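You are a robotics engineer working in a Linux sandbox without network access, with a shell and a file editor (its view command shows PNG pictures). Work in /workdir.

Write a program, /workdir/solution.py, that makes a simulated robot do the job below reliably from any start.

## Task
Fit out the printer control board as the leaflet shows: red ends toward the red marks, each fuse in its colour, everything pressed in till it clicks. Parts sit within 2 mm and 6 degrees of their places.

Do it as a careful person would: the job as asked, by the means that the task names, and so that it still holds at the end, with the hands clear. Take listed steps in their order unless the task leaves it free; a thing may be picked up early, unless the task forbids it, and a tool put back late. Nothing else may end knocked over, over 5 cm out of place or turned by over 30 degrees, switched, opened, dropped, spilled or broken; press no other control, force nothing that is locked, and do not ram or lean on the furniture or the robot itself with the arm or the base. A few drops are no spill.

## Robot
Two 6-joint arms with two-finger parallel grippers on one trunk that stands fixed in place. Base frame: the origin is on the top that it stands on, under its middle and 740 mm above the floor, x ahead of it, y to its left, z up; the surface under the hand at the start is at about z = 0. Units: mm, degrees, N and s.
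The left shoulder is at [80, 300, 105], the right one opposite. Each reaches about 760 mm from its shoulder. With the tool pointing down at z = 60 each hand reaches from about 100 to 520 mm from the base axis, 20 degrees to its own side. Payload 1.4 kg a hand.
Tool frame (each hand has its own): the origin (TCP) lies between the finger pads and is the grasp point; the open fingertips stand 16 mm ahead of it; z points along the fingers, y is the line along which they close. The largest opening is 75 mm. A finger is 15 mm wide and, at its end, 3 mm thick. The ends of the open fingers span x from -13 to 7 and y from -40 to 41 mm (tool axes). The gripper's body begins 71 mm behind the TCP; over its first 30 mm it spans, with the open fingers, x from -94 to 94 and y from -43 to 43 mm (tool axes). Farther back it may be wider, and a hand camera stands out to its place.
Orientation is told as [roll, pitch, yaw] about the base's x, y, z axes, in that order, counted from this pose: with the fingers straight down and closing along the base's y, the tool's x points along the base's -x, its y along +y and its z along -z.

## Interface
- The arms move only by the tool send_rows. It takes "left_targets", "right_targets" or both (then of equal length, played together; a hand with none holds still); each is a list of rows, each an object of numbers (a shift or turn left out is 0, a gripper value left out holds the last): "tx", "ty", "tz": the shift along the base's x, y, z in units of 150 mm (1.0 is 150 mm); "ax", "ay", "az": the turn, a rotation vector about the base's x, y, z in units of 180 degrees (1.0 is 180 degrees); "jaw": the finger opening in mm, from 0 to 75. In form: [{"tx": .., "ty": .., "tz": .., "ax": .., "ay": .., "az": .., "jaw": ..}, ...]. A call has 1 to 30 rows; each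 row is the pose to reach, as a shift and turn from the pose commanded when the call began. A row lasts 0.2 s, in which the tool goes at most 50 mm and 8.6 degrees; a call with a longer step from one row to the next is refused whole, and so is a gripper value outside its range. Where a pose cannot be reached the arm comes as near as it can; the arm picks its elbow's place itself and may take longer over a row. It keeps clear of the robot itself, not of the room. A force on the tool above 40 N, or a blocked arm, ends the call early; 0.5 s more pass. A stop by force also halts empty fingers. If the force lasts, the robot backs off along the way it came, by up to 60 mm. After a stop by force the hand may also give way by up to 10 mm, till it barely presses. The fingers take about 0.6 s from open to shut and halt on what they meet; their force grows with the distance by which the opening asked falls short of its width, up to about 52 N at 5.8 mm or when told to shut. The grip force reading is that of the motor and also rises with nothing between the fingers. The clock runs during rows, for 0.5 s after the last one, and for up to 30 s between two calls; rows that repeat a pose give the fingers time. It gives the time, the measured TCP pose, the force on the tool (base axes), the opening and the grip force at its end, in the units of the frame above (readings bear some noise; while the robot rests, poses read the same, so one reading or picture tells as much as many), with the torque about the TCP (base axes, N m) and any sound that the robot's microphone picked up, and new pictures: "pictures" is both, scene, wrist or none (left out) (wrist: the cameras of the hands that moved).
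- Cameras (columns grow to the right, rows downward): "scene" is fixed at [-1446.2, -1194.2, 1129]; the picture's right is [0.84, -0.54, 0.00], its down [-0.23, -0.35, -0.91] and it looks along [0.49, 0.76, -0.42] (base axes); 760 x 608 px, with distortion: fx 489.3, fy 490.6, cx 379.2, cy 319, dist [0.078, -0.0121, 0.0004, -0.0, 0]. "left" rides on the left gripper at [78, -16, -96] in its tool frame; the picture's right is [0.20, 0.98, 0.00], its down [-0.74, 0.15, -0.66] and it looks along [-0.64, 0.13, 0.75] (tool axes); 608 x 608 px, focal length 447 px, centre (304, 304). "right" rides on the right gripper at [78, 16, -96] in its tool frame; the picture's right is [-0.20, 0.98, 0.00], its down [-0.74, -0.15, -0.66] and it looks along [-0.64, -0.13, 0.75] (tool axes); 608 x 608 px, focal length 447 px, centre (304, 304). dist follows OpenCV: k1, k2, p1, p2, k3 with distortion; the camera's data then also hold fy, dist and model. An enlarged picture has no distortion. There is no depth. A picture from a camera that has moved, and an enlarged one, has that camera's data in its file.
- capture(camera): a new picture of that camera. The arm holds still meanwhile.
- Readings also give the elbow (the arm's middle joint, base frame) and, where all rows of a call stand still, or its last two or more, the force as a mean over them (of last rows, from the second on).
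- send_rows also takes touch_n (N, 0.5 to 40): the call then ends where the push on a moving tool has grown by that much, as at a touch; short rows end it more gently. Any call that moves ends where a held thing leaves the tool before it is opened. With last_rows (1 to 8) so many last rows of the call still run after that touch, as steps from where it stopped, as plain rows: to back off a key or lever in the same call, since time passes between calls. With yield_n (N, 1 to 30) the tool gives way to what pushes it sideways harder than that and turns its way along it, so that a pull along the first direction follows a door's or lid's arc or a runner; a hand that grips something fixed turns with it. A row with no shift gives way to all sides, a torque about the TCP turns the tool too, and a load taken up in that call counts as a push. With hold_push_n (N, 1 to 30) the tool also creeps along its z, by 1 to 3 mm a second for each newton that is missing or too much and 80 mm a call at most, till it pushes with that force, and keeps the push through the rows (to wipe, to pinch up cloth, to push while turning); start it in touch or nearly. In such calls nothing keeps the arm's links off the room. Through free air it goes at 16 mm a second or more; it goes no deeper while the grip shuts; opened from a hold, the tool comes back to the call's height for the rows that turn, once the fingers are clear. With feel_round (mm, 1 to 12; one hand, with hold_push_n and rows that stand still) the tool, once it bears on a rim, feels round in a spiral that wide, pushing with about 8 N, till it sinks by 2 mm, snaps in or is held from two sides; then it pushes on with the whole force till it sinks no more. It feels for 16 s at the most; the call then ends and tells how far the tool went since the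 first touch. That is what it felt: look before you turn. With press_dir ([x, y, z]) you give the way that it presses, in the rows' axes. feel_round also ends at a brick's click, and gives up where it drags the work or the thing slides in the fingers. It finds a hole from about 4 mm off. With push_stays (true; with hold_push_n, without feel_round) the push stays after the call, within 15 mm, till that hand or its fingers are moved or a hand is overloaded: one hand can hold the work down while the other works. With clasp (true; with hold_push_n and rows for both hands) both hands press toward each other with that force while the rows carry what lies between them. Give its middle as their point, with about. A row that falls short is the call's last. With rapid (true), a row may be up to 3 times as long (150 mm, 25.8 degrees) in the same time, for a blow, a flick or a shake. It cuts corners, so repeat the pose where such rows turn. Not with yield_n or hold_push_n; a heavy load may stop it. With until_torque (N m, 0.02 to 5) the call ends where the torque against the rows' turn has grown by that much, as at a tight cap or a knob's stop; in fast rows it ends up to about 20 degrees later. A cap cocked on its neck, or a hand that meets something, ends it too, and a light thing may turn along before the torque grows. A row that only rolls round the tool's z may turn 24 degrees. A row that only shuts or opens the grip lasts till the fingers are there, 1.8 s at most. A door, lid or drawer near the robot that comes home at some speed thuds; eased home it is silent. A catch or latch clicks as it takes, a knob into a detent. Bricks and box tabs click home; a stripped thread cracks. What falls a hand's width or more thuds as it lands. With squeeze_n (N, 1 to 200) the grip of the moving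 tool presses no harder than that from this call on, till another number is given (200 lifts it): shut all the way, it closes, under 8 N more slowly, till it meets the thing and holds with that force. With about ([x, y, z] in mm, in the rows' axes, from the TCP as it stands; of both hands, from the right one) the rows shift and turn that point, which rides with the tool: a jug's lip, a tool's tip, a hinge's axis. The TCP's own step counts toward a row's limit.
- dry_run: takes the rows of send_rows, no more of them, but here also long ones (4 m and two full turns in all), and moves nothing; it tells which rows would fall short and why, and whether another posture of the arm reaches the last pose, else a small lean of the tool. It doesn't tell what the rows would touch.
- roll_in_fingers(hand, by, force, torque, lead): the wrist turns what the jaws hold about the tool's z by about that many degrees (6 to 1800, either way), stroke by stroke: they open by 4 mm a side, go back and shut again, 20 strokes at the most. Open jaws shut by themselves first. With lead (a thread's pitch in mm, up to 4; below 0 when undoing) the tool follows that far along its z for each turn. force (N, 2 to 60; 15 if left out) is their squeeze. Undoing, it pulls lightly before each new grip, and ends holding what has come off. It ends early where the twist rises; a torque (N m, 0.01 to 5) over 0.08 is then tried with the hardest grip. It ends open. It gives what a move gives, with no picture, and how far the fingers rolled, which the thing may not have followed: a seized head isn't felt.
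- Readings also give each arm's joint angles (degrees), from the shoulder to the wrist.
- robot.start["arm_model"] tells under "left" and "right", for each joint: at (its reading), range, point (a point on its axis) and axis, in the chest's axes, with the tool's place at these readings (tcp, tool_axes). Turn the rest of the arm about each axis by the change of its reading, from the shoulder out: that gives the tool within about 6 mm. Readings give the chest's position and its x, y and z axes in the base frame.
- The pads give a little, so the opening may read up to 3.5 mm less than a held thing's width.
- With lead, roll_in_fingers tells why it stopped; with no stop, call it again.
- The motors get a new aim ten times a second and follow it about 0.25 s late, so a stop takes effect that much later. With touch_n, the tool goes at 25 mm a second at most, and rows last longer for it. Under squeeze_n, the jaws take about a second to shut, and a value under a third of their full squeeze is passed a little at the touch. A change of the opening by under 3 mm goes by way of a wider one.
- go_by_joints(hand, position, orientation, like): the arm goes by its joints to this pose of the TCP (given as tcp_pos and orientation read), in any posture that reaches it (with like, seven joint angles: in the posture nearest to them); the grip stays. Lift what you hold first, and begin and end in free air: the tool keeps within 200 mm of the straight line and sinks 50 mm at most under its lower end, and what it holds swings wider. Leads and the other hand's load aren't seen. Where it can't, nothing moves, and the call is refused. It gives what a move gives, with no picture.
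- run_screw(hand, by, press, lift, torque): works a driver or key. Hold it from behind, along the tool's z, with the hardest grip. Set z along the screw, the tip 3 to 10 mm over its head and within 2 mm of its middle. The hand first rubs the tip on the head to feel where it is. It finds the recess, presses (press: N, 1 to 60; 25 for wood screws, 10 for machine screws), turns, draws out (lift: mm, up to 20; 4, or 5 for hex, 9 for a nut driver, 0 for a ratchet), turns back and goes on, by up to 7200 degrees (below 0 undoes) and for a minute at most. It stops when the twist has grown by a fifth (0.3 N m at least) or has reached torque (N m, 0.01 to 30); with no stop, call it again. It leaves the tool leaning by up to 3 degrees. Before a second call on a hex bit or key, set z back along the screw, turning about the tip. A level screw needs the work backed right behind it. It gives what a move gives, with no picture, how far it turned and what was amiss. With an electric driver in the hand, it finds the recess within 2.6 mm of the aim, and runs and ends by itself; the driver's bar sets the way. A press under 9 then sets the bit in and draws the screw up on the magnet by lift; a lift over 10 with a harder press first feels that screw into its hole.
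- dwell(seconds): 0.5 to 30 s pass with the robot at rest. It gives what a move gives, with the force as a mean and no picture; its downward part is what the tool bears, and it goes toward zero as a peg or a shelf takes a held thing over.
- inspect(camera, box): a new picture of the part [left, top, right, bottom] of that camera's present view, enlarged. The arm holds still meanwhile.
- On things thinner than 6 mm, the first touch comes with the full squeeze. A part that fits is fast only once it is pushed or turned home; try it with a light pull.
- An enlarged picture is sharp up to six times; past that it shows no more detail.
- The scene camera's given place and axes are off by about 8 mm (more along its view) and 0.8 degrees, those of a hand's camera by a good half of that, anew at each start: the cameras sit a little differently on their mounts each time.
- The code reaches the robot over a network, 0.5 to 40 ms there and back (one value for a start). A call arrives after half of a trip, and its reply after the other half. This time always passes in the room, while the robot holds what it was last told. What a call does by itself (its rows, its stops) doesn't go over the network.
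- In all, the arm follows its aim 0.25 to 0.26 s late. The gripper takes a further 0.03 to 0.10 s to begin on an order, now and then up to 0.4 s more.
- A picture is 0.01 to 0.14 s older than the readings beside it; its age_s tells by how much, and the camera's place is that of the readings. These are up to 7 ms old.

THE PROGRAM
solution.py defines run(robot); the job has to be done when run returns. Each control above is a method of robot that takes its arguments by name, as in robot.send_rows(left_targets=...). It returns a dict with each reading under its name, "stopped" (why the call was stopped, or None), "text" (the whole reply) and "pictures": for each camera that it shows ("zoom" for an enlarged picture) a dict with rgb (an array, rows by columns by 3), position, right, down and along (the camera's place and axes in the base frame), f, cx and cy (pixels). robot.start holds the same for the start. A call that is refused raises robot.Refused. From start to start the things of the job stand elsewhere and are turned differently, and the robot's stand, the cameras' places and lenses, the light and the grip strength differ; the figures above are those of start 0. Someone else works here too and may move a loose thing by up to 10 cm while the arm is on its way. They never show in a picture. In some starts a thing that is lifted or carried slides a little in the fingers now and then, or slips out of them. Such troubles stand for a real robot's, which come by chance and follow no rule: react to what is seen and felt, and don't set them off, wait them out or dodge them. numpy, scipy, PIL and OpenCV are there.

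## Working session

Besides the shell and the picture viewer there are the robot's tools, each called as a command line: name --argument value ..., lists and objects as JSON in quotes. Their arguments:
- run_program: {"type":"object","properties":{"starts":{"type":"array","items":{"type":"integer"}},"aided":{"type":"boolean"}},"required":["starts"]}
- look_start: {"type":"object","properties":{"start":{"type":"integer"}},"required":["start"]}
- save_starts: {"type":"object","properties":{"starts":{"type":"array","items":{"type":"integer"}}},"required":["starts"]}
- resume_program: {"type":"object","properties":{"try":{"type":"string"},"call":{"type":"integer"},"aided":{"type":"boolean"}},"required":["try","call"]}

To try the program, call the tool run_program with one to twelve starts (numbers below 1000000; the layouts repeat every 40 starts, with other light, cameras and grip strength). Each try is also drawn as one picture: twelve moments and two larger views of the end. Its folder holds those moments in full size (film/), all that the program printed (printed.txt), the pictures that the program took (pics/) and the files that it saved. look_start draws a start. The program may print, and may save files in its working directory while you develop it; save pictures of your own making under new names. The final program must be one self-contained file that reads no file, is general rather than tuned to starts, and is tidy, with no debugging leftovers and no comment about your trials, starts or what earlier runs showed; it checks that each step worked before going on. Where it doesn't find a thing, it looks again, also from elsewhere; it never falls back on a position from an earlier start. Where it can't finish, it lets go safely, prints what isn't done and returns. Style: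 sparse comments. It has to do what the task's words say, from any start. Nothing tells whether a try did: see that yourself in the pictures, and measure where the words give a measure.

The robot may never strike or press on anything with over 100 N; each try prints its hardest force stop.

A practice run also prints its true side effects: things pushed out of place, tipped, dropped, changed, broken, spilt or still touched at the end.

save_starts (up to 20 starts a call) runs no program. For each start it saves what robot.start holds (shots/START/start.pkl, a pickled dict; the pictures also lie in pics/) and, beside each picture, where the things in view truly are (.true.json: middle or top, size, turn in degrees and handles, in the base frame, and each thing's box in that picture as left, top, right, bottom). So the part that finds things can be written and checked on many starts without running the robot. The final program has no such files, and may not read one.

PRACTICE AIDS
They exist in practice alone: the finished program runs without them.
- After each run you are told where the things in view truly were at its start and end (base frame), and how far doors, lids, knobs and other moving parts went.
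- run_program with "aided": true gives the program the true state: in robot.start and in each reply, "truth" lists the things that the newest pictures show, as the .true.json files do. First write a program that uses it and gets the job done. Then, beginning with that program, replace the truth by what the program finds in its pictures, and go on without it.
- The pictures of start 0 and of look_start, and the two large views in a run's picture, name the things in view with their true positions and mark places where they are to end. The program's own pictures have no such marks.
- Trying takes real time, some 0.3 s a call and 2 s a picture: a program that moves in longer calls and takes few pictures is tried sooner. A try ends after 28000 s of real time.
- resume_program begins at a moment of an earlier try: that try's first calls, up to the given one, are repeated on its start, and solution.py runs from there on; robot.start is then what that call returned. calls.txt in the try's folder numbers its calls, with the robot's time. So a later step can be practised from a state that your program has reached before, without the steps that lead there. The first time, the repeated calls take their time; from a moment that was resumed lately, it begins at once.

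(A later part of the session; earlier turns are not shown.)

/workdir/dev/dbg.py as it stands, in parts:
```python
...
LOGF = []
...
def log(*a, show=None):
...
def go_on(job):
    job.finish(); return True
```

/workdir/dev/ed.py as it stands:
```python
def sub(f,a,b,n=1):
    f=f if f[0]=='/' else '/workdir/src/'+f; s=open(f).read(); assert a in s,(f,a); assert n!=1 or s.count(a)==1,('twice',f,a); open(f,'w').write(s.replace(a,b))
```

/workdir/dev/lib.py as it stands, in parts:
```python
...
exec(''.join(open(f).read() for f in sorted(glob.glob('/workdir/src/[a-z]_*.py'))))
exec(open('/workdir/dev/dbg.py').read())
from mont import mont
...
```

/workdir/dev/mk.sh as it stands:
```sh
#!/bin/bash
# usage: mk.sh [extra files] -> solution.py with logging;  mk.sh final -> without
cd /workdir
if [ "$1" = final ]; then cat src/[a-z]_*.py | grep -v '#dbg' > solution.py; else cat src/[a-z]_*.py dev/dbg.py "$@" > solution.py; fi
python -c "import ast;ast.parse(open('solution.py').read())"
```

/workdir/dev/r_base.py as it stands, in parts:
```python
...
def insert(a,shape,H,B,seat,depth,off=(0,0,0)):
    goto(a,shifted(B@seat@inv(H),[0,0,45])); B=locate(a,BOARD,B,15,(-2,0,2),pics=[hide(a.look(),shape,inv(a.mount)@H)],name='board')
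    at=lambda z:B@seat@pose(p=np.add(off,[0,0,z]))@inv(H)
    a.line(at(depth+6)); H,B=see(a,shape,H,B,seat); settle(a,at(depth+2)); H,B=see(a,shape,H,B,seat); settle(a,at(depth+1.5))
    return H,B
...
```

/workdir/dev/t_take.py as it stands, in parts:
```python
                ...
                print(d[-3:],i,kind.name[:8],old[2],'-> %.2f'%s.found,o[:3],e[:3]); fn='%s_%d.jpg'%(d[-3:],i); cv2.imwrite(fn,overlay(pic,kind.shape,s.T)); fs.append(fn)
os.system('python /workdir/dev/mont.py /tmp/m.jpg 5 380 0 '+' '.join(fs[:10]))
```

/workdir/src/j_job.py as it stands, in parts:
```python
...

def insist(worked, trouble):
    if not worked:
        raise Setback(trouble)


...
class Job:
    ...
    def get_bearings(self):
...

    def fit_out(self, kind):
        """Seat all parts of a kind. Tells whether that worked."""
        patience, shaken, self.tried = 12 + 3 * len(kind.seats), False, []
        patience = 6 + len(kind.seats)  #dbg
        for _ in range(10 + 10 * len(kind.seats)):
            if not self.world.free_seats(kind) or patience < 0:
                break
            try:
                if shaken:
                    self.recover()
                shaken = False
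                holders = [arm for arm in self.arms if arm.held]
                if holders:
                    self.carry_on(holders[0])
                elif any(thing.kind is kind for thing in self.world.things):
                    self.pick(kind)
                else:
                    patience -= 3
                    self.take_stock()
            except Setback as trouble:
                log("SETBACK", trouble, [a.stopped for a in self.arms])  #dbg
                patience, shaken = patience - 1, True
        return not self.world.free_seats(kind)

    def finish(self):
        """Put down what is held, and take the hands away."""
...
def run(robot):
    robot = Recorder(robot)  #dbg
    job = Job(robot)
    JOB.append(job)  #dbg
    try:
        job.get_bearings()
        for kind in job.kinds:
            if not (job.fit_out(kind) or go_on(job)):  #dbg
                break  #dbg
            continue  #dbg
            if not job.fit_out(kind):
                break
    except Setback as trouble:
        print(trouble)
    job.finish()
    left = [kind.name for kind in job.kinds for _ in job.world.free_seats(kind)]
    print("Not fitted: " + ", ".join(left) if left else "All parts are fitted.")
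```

```bash
cd /workdir; cat src/e_arm.py src/h_world.py
```

```text
class Picture:
    """A hand camera's picture. Its pose follows the arm's calibration."""

    def __init__(self, data, arm):
        self.rgb, self.size = np.ascontiguousarray(data["rgb"]), len(data["rgb"])
        self.f, self.c = float(data["f"]), np.array([data["cx"], data["cy"]], float) - 0.5
        self.arm, self.angles, self.opening = arm, arm.angles, arm.opening

    @property
    def T(self):
        return self.arm.placed(tuple(self.angles))[0]

    @property
    def back(self):
        return self.arm.placed(tuple(self.angles))[1]

    @cached_property
    def smooth(self):
        return cv2.GaussianBlur(self.rgb * self.arm.balance, (0, 0), 0.7)

    @cached_property
    def maps(self):
        return colour_maps(self.smooth)

    @cached_property
    def hidden(self):
        """The pixels that the hand itself covers."""
        mask = np.zeros((self.size, self.size), np.uint8)
        for outline in finger_outlines(self, inv(self.arm.mount), self.opening):
            cv2.fillConvexPoly(mask, outline.clip(-1e5, 1e5).round().astype(np.int32), 1)
        mask[max(0, int(self.c[1] + 0.32 * self.f)):] = 1
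        return grow(mask, 1 + self.f / 400)

    def trim(self):
        """Free what can be computed again."""
        for name in ("smooth", "maps", "hidden"):
            self.__dict__.pop(name, None)

    def project(self, points):
        return self.f * points[..., :2] / np.maximum(points[..., 2:], 1.0) + self.c

    def pixel(self, points):
        return self.project(apply(self.back, points))

    def ray(self, uv):
        uv = np.asarray(uv, float)
        return unit(np.concatenate([(uv - self.c) / self.f, np.ones(uv.shape[:-1] + (1,))], -1))

    def point(self, uv, z):
        """Where the rays through pixels come down to a height."""
        d = self.ray(uv) @ self.T[:3, :3].T
        return self.T[:3, 3] + d * (z - self.T[2, 3]) / np.minimum(d[..., 2:], -0.05)

    def sees(self, uv, border=3):
        ok = ((uv > border) & (uv < self.size - 1 - border)).all(-1)
        at = uv[ok].round().astype(int)
        ok[ok] = self.hidden[at[:, 1], at[:, 0]] == 0
        return ok

    def drawing(self, shape, T):
        return shape.draw(self.back @ T, self.project, self.size)

    def hide(self, shape, T):
        self.hidden |= grow(self.drawing(shape, T) > 0, 1 + self.f / 400)

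    def screen(self, shape, T, solids):
        """Hide those parts of a posed shape that solids stand in front of."""
        points = apply(T, shape.edges(self.back @ T, self)[0])
        rays = points[:, None] + unit(self.T[:3, 3] - points)[:, None] * np.arange(2, 90, 2)[:, None]
        mask = np.zeros_like(self.hidden)
        for behind in distances(rays, solids).reshape(len(solids), *rays.shape[:2]).min(2) < 0:
            if behind.any():
                cv2.fillConvexPoly(mask, cv2.convexHull(self.pixel(points[behind]).round().astype(np.int32)), 1)
        self.hidden |= grow(mask, 1 + self.f / 400)


def grow(mask, radius):
    return cv2.dilate(mask.astype(np.uint8), np.ones((2 * int(radius) + 1,) * 2))


class Arm:
    """One arm with its camera. Poses are true ones: the readings with the joints' offsets added."""

    def __init__(self, robot, name):
        self.robot, self.name, self.side = robot, name, 1 if name == "left" else -1
        self.base = np.array([60.0, 300.0 * self.side, 0.0])
        self.lag, self.balance = np.zeros(6), np.ones(3, np.float32)
        self.held, self.clicked, self.barred = None, False, []
        self.middles = [0.0]  # where the camera has seen held parts centred, across the fingers
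        self.read(robot.start)
        camera = robot.start["pictures"][name]
        self.seat = inv(self.reading) @ pose(frame(camera["right"], camera["down"], camera["along"]), camera["position"])
        self.adjust(np.zeros(9))

    def adjust(self, errors):
        """Take on six joint offsets and the camera's turn on its seat."""
        self.errors, self.offsets, self.mount = errors, errors[:6], self.seat @ pose(rot(errors[6:]))

        @lru_cache(64)
        def placed(angles):
            T = links(self.side, angles + self.offsets)[0] @ self.mount
            return T, inv(T)

        self.placed = placed

    def read(self, reply):
        R = Rotation.from_euler("xyz", reply[self.name + "_orientation"], degrees=True).as_matrix() @ DOWN
        self.reading = pose(R, reply[self.name + "_tcp_pos"])
        self.angles = joints(self.side, self.reading)[0]
        self.force = np.array(reply[self.name + "_ft_force"], float)  #dbg
        self.opening = float(reply[self.name + "_grip_width"])
        self.stopped = reply.get("stopped")  #dbg
        for sound in re.findall("snap|click|pop", " ".join(re.findall("heard:.*", reply.get("text", "")))):
            self.clicked = sound != "pop"

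    @property
    def T(self):
        return self.tool(self.angles)

    def tool(self, q):
        return links(self.side, q + self.offsets)[0]

    def solve(self, T):
        """Joint readings for tool poses, and their margins."""
        q = joints(self.side, T)[0] - self.offsets
        return q, self.margin(q)

    def margin(self, q):
        """How many degrees joint readings stay inside their ranges and away from postures that were refused."""
        return np.min([np.minimum(q - LOW, HIGH - q).min(-1), q[..., 2] - 27]
                      + [np.abs(q - other).max(-1) - 10 for other in self.barred], 0)

    def play(self, path, jaw=None, **options):
        """Send readings to reach, one a row. Tells whether they all ran."""
        origin = self.reading
        for first in range(0, len(path), 30):
            rows = []
            for T in path[first:first + 30]:
                values = np.r_[(T[:3, 3] - origin[:3, 3]) / 150, rotvec(T[:3, :3] @ origin[:3, :3].T) / 180]
                rows.append(dict(zip(("tx", "ty", "tz", "ax", "ay", "az"), values.tolist())))
                if jaw is not None:
                    rows[-1]["jaw"] = float(np.clip(jaw, 0, 75))
            reply = self.robot.send_rows(**{self.name + "_targets": rows}, **options)
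            self.read(reply)
            if refused := re.search(r"row (\d+): the arm would meet the robot", reply["text"]):
                self.barred.append(joints(self.side, path[first + int(refused[1]) - 1])[0])
            if reply["stopped"] or "out of reach" in reply["text"]:
                self.lag = np.zeros(6)
                return False
            origin = T
        self.lag = np.clip(self.lag + joints(self.side, origin)[0] - self.angles, -PLAY, PLAY)
        return True

    def line(self, goal, step=25.0, **options):
        """Move the tool straight to a pose, allowing for the joints' friction."""
        q = self.solve(goal)[0]
        q = q + ramp(np.abs(q - self.angles), 0.03, 0.15) * (np.sign(q - self.angles) * PLAY - self.lag)
        goal = links(self.side, q.clip(LOW + 0.3, HIGH - 0.3))[0]
        far, turn = gap(self.reading, goal)
        n = int(max(far / step, turn / 6)) + 1
        return self.play([blend(self.reading, goal, (k + 1) / n) for k in range(n)], **options)

    def lower(self, goal, enough):
        """Go down to a pose. Tells whether a touch left it no higher than some mm above it."""
        for _ in range(2):  # friction may pass for a touch
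            if self.line(goal, step=5, touch_n=10) or self.T[2, 3] - goal[2, 3] < enough:
                return True
        return False

    def settle(self, goal, tolerance, way=Z):
        """Close in on a pose till the fingertips are within a tolerance of it, or thrice that along a way."""
        for _ in range(4):
            miss = apply(self.T, 16 * Z) - apply(goal, 16 * Z)
            if np.linalg.norm(miss - 0.67 * way * (miss @ way)) < tolerance and gap(self.T, goal)[1] < 0.4 + tolerance:
                break
            if not self.line(goal):
                return False
        return True

    def swing(self, stops, **options):
        """Move through rows of joint readings."""
        path, q, s = [], self.angles, np.linspace(0, 1, 41)
        for goal in stops:
            fine = links(self.side, q + s[:, None] * (goal - q))[0]
            rows = np.cumsum([0] + [max(far / 40, turn / 7.5, 1e-6) for far, turn in map(gap, fine, fine[1:])])
            marks = np.interp(np.linspace(0, rows[-1], int(rows[-1]) + 2)[1:], rows, s)
            path += list(links(self.side, q + marks[:, None] * (goal - q))[0])
            q = goal
        return self.play(path, **options)

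    def press(self, force, **options):
        return self.play([self.reading] * 5, hold_push_n=force, press_dir=[0, 0, -1], **options)

    def jaws(self, opening):
        return self.play([self.reading], jaw=opening)

    def look(self):
        return Picture(self.robot.capture(camera=self.name)["pictures"][self.name], self)

    def zoom(self, point, radius):
        """An enlarged picture of what lies within a radius of a point."""
        p = apply(inv(self.T @ self.mount), point)
        half = int(np.clip(447 * radius / max(p[2], 1), 51, 304))
        u, v = np.clip(304 + 447 * p[:2] / max(p[2], 1), half, 608 - half).astype(int).tolist()
        reply = self.robot.inspect(camera=self.name, box=[u - half, v - half, u + half, v + half])
        return Picture(reply["pictures"]["zoom"], self)


# ---------------------------------------------------------------- what stands on the bench

TRAY_FLOOR = 6.0
TRUNK = [block((-55, -50, 0), (52, 50, 50)), block((-120, -36, 0), (36, 36, 700))] + [
    block((15, 300 * s - 45, 0), (105, 300 * s + 45, 150)) for s in SIDES]


def rim(trays, point):
    """How far a point lies outside the lip of the nearest tray, and the way out."""
    options = []
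    for T in trays:
        p = apply(inv(T), point)
        k = (np.abs(p) - TRAY.high)[:2].argmax()
        options.append((abs(p[k]) - TRAY.high[k], np.sign(p[k]) * T[:3, k]))
    return min(options, key=lambda option: option[0], default=(np.inf, X))


class Thing:
    """A loose part. Once seen from close by, it has a kind, a pose, and the trays as they showed beside it.

    Seen from another posture it seems to have drifted a little, and its surroundings with it."""

    def __init__(self, point, colours):
        self.point, self.colours, self.drift = point, set(colours), np.zeros(3)
        self.kind, self.sight, self.trays = None, None, []

    def seen(self, kind, sight):
        self.kind, self.sight, self.point = kind, sight, apply(sight.T, kind.shape.centre)

    def seen_again(self, sight):
        self.drift = self.drift + apply(sight.T, self.kind.shape.centre) - self.point
        self.seen(self.kind, sight)

    def solids(self):
        if self.kind:
            return blocks(self.kind.boxes if self.kind.large else self.kind.bounds, self.sight.T, 2.5)
        x, y, _ = self.point
        reach, height = (100, 55) if TEAL in self.colours else (15, 30)
        return [block((x - reach, y - reach, 0), (x + reach, y + reach, height))]


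class World:
    def __init__(self):
        self.board, self.leaflet, self.trays, self.things = None, None, [], []
        self.seated, self.shape = [], BOARD

    def free_seats(self, kind):
        taken = [T[:3, 3] for other, T in self.seated if other is kind]
        return [seat for seat in kind.seats if all(np.linalg.norm(seat[:3, 3] - p) > 1 for p in taken)]

    def set_seated(self, seated):
        """Note which parts sit on the board; they become part of its shape."""
        self.seated = seated
        self.shape = Shape(board_boxes() + [(*apply(T, b[:3]), *b[3:]) for kind, T in seated for b in kind.boxes], 1.5)

    def floor(self, point):
        if (np.abs(apply(inv(self.board), point)[:2]) < [105, 55]).all():
            return PCB + 4
        return TRAY_FLOOR * (rim(self.trays, point)[0] < 0)

    def stand(self):
        """The leaflet on its stand."""
        wedge = block((-5, -218, 0), (300, 218, 275))
        wedge[5] = [-np.sin(LEAN), 0, np.cos(LEAN), -6]
        return wedge @ inv(self.leaflet)

    def solids(self, without=None):
        """Everything in the way. Beyond the things of the job the bench is taken to be cluttered."""
        places = [T[:3, 3] + s * 145 * Y for T in self.trays for s in SIDES] + [t.point for t in self.things if t.kind]
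        ys = [p[1] for p in places] + [-300, 300]
        solids = [block((-999, -1500, -99), (1500, 1500, 0)), self.stand(),
                  block((self.leaflet[0, 3] + 190, -1500, 0), (1500, 1500, 999)),
                  block((-999, max(ys) + 95, 0), (999, 1500, 60)), block((-999, -1500, 0), (999, min(ys) - 95, 80))]
        solids += TRUNK + blocks([box(NONE, (76, 204, 4), 0, 60, 300 * s) for s in SIDES])
        for T in without and without.trays or self.trays:
            rims = [box(PINK, (4, 290, 13), 0, s * 108) for s in SIDES] + [box(PINK, (220, 4, 13), 0, y=s * 143) for s in SIDES]
            nests = [box(PINK, (24, w, 11), 0, -50, 100 - 50 * k) for k, w in enumerate((8, 8, 14, 14, 26))]
            if T[1, 3] > self.board[1, 3]:
                nests = [box(PINK, (24, 24, 11), 0, 45 - 90 * (k % 2), 90 - 45 * k) for k in range(5)]
            solids += blocks([box(PINK, (220, 290, TRAY_FLOOR), 0)], T) + blocks(rims + nests, T, 1.5)
        solids += blocks([box(NONE, (215, 115, PCB - 1), 0)], self.board, 2.5)
        solids += blocks([b for b in board_boxes() if b[5] > 0.5], self.board)
        for kind, T in self.seated:
            solids += blocks(kind.boxes if kind.large else kind.bounds, self.board @ T)
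        return solids + [solid for thing in self.things if thing is not without for solid in thing.solids()]

    def around(self, thing):
        """Everything else, placed as it seems from where a thing was last seen."""
        return self.solids(thing) @ pose(p=-thing.drift)

    def known(self):
        """The large shapes with their poses."""
        return [(self.shape, self.board)] + [(t.kind.shape, t.sight.T) for t in self.things if t.kind and t.kind.large]

    def note(self, pics):
        """Add the coloured patches in pictures that are no known thing."""
        groups = []
        for pic in pics:
            patches = list(loose_patches(pic, self.known()))
            patches += [(point, {TEAL}) for _, area, point in blobs(pic, coloured(pic, TEAL), 30)
                        if area > 700 and self.floor(point) < PCB]
            for point, colours in patches:
                ray = point + np.linspace(0, 0.6, 12)[:, None] * (pic.T[:3, 3] - point)
                if point[0] < 40 or distances(ray, [self.stand()]).min() < 2:
                    continue
                near = [g for g in groups if (TEAL in g[0][1]) == (TEAL in colours)
                        and np.linalg.norm(g[0][0] - point) < (200 if TEAL in colours else 24)]
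                if near:
                    near[0].append((point, colours))
                else:
                    groups.append([(point, colours)])
            pic.trim()
        for group in groups:
            thing = Thing(np.mean([p for p, _ in group], 0), set.union(*(c for _, c in group)))
            reach = 100 if TEAL in thing.colours else 20
            if not any((TEAL in t.colours) == (TEAL in thing.colours) and np.linalg.norm((t.point - thing.point)[:2]) < reach
                       for t in self.things):
                self.things.append(thing)
```

```bash
cd /workdir; cat dev/dbg.py; cat dev/ed.py; cat dev/t_meet.py; head -30 src/a_geom.py
```

```text
import pickle, time, os
np.set_printoptions(precision=1, suppress=True, linewidth=250)
CALLS = [0, 0.0]
LOGF = []
def fmt(x):
    if isinstance(x, (float, np.floating)): return '%.2f' % x
    if isinstance(x, (list, tuple)): return '(' + ' '.join(map(fmt, x)) + ')'
    return ' '.join(str(x).split())[:400]
def log(*a, show=None):
    if not LOGF: LOGF.append(open('log.txt', 'w'))
    print(CALLS[0], 't%.0f' % CALLS[1], 'c%.0f' % time.process_time(), *map(fmt, a), file=LOGF[0], flush=True)
    if show:
        pic, shape, T = show
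        im = pic.rgb[..., ::-1].copy(); e = shape.edges(pic.back @ T, pic)
        if len(e[0]):
            for p in pic.pixel(apply(T, e[0])):
                cv2.circle(im, tuple((p * 16).astype(int).tolist()), 16, (0, 255, 255), -1, cv2.LINE_AA, 4)
        cv2.imwrite('o%04d_%s.jpg' % (CALLS[0], a[0]), im)
JOB = []
def snapshot(job):
    w, n = job.world, job.kinds.index
    return dict(arms=[(a.seat, a.errors, a.balance, a.held and (n(a.held.kind), a.held.grip, a.held.T)) for a in job.arms], middles=[a.middles for a in job.arms], board=w.board, leaflet=w.leaflet, trays=w.trays,
                things=[(t.point, t.colours, t.kind and n(t.kind), t.sight and tuple(t.sight), t.trays) for t in w.things], seated=[(n(k), T) for k, T in w.seated])
def restore(job, s):
    w = job.world
    for a, (seat, errors, balance, held) in zip(job.arms, s['arms']):
        a.seat, a.balance = seat, balance; a.adjust(errors); a.held = held and Held(job.kinds[held[0]], *held[1:])
    for a, m in zip(job.arms, s.get('middles', [[0.0], [0.0]])): a.middles = list(m)
    w.board, w.leaflet, w.trays, w.things = s['board'], s['leaflet'], s['trays'], []
    for p, c, k, sight, *more in s['things']:
        t = Thing(p, c); w.things.append(t); t.trays = more[0] if more else []
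        if k is not None: t.seen(job.kinds[k], Sight(*sight))
    w.set_seated([(job.kinds[k], T) for k, T in s['seated']])
class Recorder:
    def __init__(s, robot):
        s.robot, s.start = robot, robot.start
        s.f = None if type(robot).__name__ == 'Replay' else open('replies.pkl', 'wb')
        s.g = open('states.pkl', 'wb')
        s.keep('start', {}, robot.start)
    def keep(s, name, k, r):
        if s.f:
            r = dict(r); r['pictures'] = {c: {a: b for a, b in p.items() if a != 'rgb'} for c, p in (r.get('pictures') or {}).items()}
            pickle.dump((name, k, r), s.f); s.f.flush()
    def __getattr__(s, name):
        def call(**k):
            if JOB: pickle.dump((CALLS[0], snapshot(JOB[0])), s.g); s.g.flush()
            r = getattr(s.robot, name)(**k); CALLS[0] += 1; CALLS[1] = r.get('clock', CALLS[1]); s.keep(name, k, r)
            h = [l for l in r.get('text', '').split('\n') if l.startswith('heard')] + re.findall(r'row \d+: .*degrees', r.get('text', ''))
            if h or (r.get('stopped') and 'as much as was asked' not in r['stopped']): log('  !', h, (r.get('stopped') or '')[:160])
            return r
        return call
def go_on(job):
    job.finish(); return True
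def sub(f,a,b,n=1):
    f=f if f[0]=='/' else '/workdir/src/'+f; s=open(f).read(); assert a in s,(f,a); assert n!=1 or s.count(a)==1,('twice',f,a); open(f,'w').write(s.replace(a,b))
import os
from replay import *
os.chdir('/tmp/h2')
for g in sys.argv[1:]:
  for d in sorted(glob.glob('/workdir/runs/'+g)):
    M=None; out=[]
    for l in open(d+'/log.txt'):
        if 'STEP pass' in l:
            M=M or Moment(os.path.basename(d)); i=int(l.split()[0]); g=int(l.split()[-1]); j=M.job(i); giver=[a for a in j.arms if a.held][0]
            t0=time.time(); n=[0]; fw=find_way
            def find_way(*a): n[0]+=1; return fw(*a)
            T=meeting(j.world,giver,inv(giver.held.T),j.other(giver),giver.held.kind.grips[g],j.world.solids()); find_way=fw
            out.append('%d:%s/%d/%.0fs'%(i,'ok' if T is not None else 'NONE',n[0],time.time()-t0))
    print(os.path.basename(d),*out,flush=True)
import itertools
import re
from collections import namedtuple
from functools import cached_property, lru_cache

import cv2
import numpy as np
from scipy.optimize import least_squares
from scipy.sparse.csgraph import dijkstra
from scipy.spatial.transform import Rotation

X, Y, Z = np.eye(3)
DOWN = np.diag([-1.0, 1.0, -1.0])


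# ---------------------------------------------------------------- geometry

def unit(v):
    return v / (np.linalg.norm(v, axis=-1, keepdims=True) + 1e-12)


def rot(v):
    """Rotation matrix of a rotation vector in degrees."""
    return cv2.Rodrigues(np.radians(np.asarray(v, float)))[0]


def rotvec(R):
    return Rotation.from_matrix(R).as_rotvec(degrees=True)
```

```bash
cd /workdir; cp -r src dev/bak/src041pre; cat > /tmp/e1.py <<'EOF'
import sys; sys.path.insert(0,'/workdir/dev')
from ed import sub
sub('j_job.py','''def insist(worked, trouble):''','''TROUBLES = (Setback, ArithmeticError, LookupError, ValueError, cv2.error)


def insist(worked, trouble):''')
sub('j_job.py','''            except Setback as trouble:
                log("SETBACK", trouble, [a.stopped for a in self.arms])  #dbg
''','''            except TROUBLES as trouble:
                log("SETBACK", trouble, [a.stopped for a in self.arms])  #dbg
                crashed(trouble)  #dbg
''')
sub('j_job.py','''                return
            except Setback as trouble:
                print(trouble)
''','''                return
            except TROUBLES as trouble:
                crashed(trouble)  #dbg
                print(trouble)
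''')
sub('j_job.py','''    try:
        job.get_bearings()
        for kind in job.kinds:
            if not (job.fit_out(kind) or go_on(job)):  #dbg
                break  #dbg
            continue  #dbg
            if not job.fit_out(kind):
                break
    except Setback as trouble:
        print(trouble)
    job.finish()
''','''    if job.prepare():
        for kind in job.kinds:
            if not (job.fit_out(kind) or go_on(job)):  #dbg
                break  #dbg
            continue  #dbg
            if not job.fit_out(kind):
                break
        job.finish()
''')
sub('j_job.py','''    def fit_out(self, kind):''','''    def prepare(self):
        """Find the board and the parts. Tells whether that worked."""
        for _ in range(3):
            try:
                self.get_bearings()
                return True
            except TROUBLES as trouble:
                log("SETBACK", trouble, [a.stopped for a in self.arms])  #dbg
                crashed(trouble)  #dbg
                print(trouble)
        return False

    def fit_out(self, kind):''')
sub('e_arm.py','''            reply = self.robot.send_rows(**{self.name + "_targets": rows}, **options)
''','''            try:
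                reply = self.robot.send_rows(**{self.name + "_targets": rows}, **options)
            except self.robot.Refused:
                log("SETBACK REFUSED", rows[:2])  #dbg
                return False
''')
sub('/workdir/dev/dbg.py','''        s.robot, s.start = robot, robot.start
''','''        s.robot, s.start, s.Refused = robot, robot.start, getattr(robot, 'Refused', KeyboardInterrupt)
''')
open('/workdir/dev/dbg.py','a').write('''def crashed(e):
    import traceback
    if not isinstance(e, Setback): traceback.print_exc(); print('SETBACK CRASH', traceback.format_exc(), file=LOGF[0], flush=True)
''')
EOF
python /tmp/e1.py; dev/mk.sh; cat src/f_find.py | sed -n 1,120p
```

```text
# ---------------------------------------------------------------- finding things in pictures

Sight = namedtuple("Sight", "T spread found")
BOARD = Shape(board_boxes(), 1.5)
TRAY = Shape([box(PINK, (220, 290, 3), 10)], 3)
FACES = [-Z, X, -X, Y, -Y, Z]
SLANTS = [unit(np.array(d, float)) for d in itertools.product((-1, 0, 1), repeat=3) if np.abs(d).sum() > 1]


def doubt(T, shift, turn, axes=np.eye(3)):
    """Covariance, in a thing's own axes, of shifts and turns along other axes."""
    R = np.kron(np.eye(2), axes.T @ T[:3, :3])
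    return R.T @ np.diag(np.r_[shift * np.ones(3), turn * np.ones(3)] ** 2) @ R


def white_balance(pics):
    """The gains that make the commonest colour, the mat's, grey."""
    rgb = np.vstack([pic.rgb[:400:6, ::6].reshape(-1, 3) for pic in pics]).astype(np.float32)
    logs = np.log(rgb[(rgb.min(1) > 70) & (rgb.max(1) < 245)])
    logs -= logs.mean(1, keepdims=True)
    cast = np.zeros(3, np.float32)
    for width in (0.25, 0.15, 0.1, 0.06):
        cast = np.median(logs[np.linalg.norm(logs - cast, axis=1) < width], 0)
    return np.exp(-cast)


def blobs(pic, mask, height):
    """The connected patches of a mask: pixels, area in square mm, and place at a height."""
    count, labels, stats, middles = cv2.connectedComponentsWithStats(mask.astype(np.uint8))
    for k in range(1, count):
        if stats[k, cv2.CC_STAT_AREA] >= 12:
            point = pic.point(middles[k], height)
            depth = apply(pic.back, point)[2]
            if depth < 750:
                yield labels == k, stats[k, cv2.CC_STAT_AREA] * (depth / pic.f) ** 2, point


def coloured(pic, *colours):
    return (pic.maps[list(colours)].max(0) > 128) & (pic.hidden == 0)


def refined(shape, pic, T, reaches, shift, turn):
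    return Sight(*fit(shape, T, [pic], reaches, T, doubt(T, shift, turn)))


def best_fits(shape, pic, patch, poses, count, reaches, shift, turn):
    """Score poses by colour, refine the best few that differ, and give them with their merits."""
    chosen, results = [], []
    for _, _, T in sorted(map(patch.slide, poses), key=lambda t: -t[0]):
        if len(chosen) < count and all(gap(T, other)[1] > 35 for other in chosen):
            chosen.append(T)
            sight = refined(shape, pic, T, reaches, shift, turn)
            score, share, _ = patch.slide(sight.T)
            results.append((max(score, 0) * sight.found, share, sight))
    return results


def spot_board(pics, slack=1.0, shape=BOARD):
    """The board in the picture that shows it best, or None."""
    def placings(point):
        return [pose(rot(yaw * Z), point * [1, 1, 0]) for yaw in range(0, 360, 8)]

    best = None
    for pic in pics:
        for _, area, point in blobs(pic, coloured(pic, GREEN), PCB):
            if area > 3000:
                for reach in (70, 35):
                    T = max(map(Patch(pic, shape, point, reach).slide, placings(point)), key=lambda t: t[0])[2]
                    point = pic.point(pic.pixel(apply(T, PCB * Z)), PCB)
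                how = (9, 6, 4, 3, 2, 1.5, 1.2), (30, 30, 3 * slack), (slack, slack, 10)
                merit, share, sight = max(best_fits(shape, pic, Patch(pic, shape, point, 20), placings(point), 2, *how),
                                          key=lambda result: (result[0], result[2].found))
                if sight.found < 0.85:  # the sockets repeat, so the fit may be off by one
                    others = [refined(shape, pic, sight.T @ pose(p=33 * s * X), *how) for s in SIDES]
                    sight = max([sight] + others, key=lambda s: s.found)
                if sight.found > (0.66 if share > 0.3 else 0.8) and (best is None or merit > best[0]):
                    best = merit, sight.T
        pic.trim()


def level(T, z=0.0):
    return pose(rot(heading(T) * Z), [T[0, 3], T[1, 3], z])


def calibrate(arms, views, board):
    """Set the joint offsets and camera turns with which all views show one level board.

    A view is a picture, the board's pose in its camera, and that pose's covariance. Gives the
    board's pose and how far (mm) each view is left from it."""
    size = np.tile([1.2, 0.8, 0.8, 2.0, 1.5, 2.2, 0.35, 0.35, 0.35], 2)
    floor = np.diag(np.square([0.5, 0.5, 0.5, 0.12, 0.12, 0.12]))
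    weights = [np.linalg.cholesky(np.linalg.inv(spread + floor)).T for _, _, spread in views]

    def misses(x):
        for arm, errors in zip(arms, x[:18].reshape(2, 9)):
            arm.adjust(errors.copy())
        T = pose(rot(x[20] * Z), [x[18], x[19], 0])
        return T, [offset(T, pic.T @ seen, BOARD.centre) for pic, seen, _ in views]

    def misfit(x):
        return np.concatenate([x[:18] / size] + [w @ m for w, m in zip(weights, misses(x)[1])])

    x = np.r_[arms[0].errors, arms[1].errors, board[:2, 3], heading(board)]
    x = least_squares(misfit, least_squares(misfit, x, loss="soft_l1").x, loss="cauchy", f_scale=3).x
    T, left = misses(x)
    return T, np.linalg.norm(np.array(left)[:, :3], axis=1)


def spot_leaflet(pics):
    """The pose of the middle of the leaflet's foot, from the lowest row of its green figures."""
    figures = [(153, 72, 32), (51, 72, 18), (-50, 86, 14), (-155, 74, 18)]
    marks = [(u + 32 * i, v + half * j, 1) for u, v, half in figures for i in (-1, 0, 1) for j in (-1, 0, 1)]
    marks += [(u + 32 * i, v + (half + 22) * j, -1) for u, v, half in figures for i in (-1, 0, 1) for j in (-1, 1)]
    marks += [(u, v, -1) for u in (212, 101, 0, -103, -212) for v in (55, 90)]
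    u, v, sign = np.array(marks, float).T
    points = np.c_[v * np.cos(LEAN), u, v * np.sin(LEAN)]
    inks = []
```

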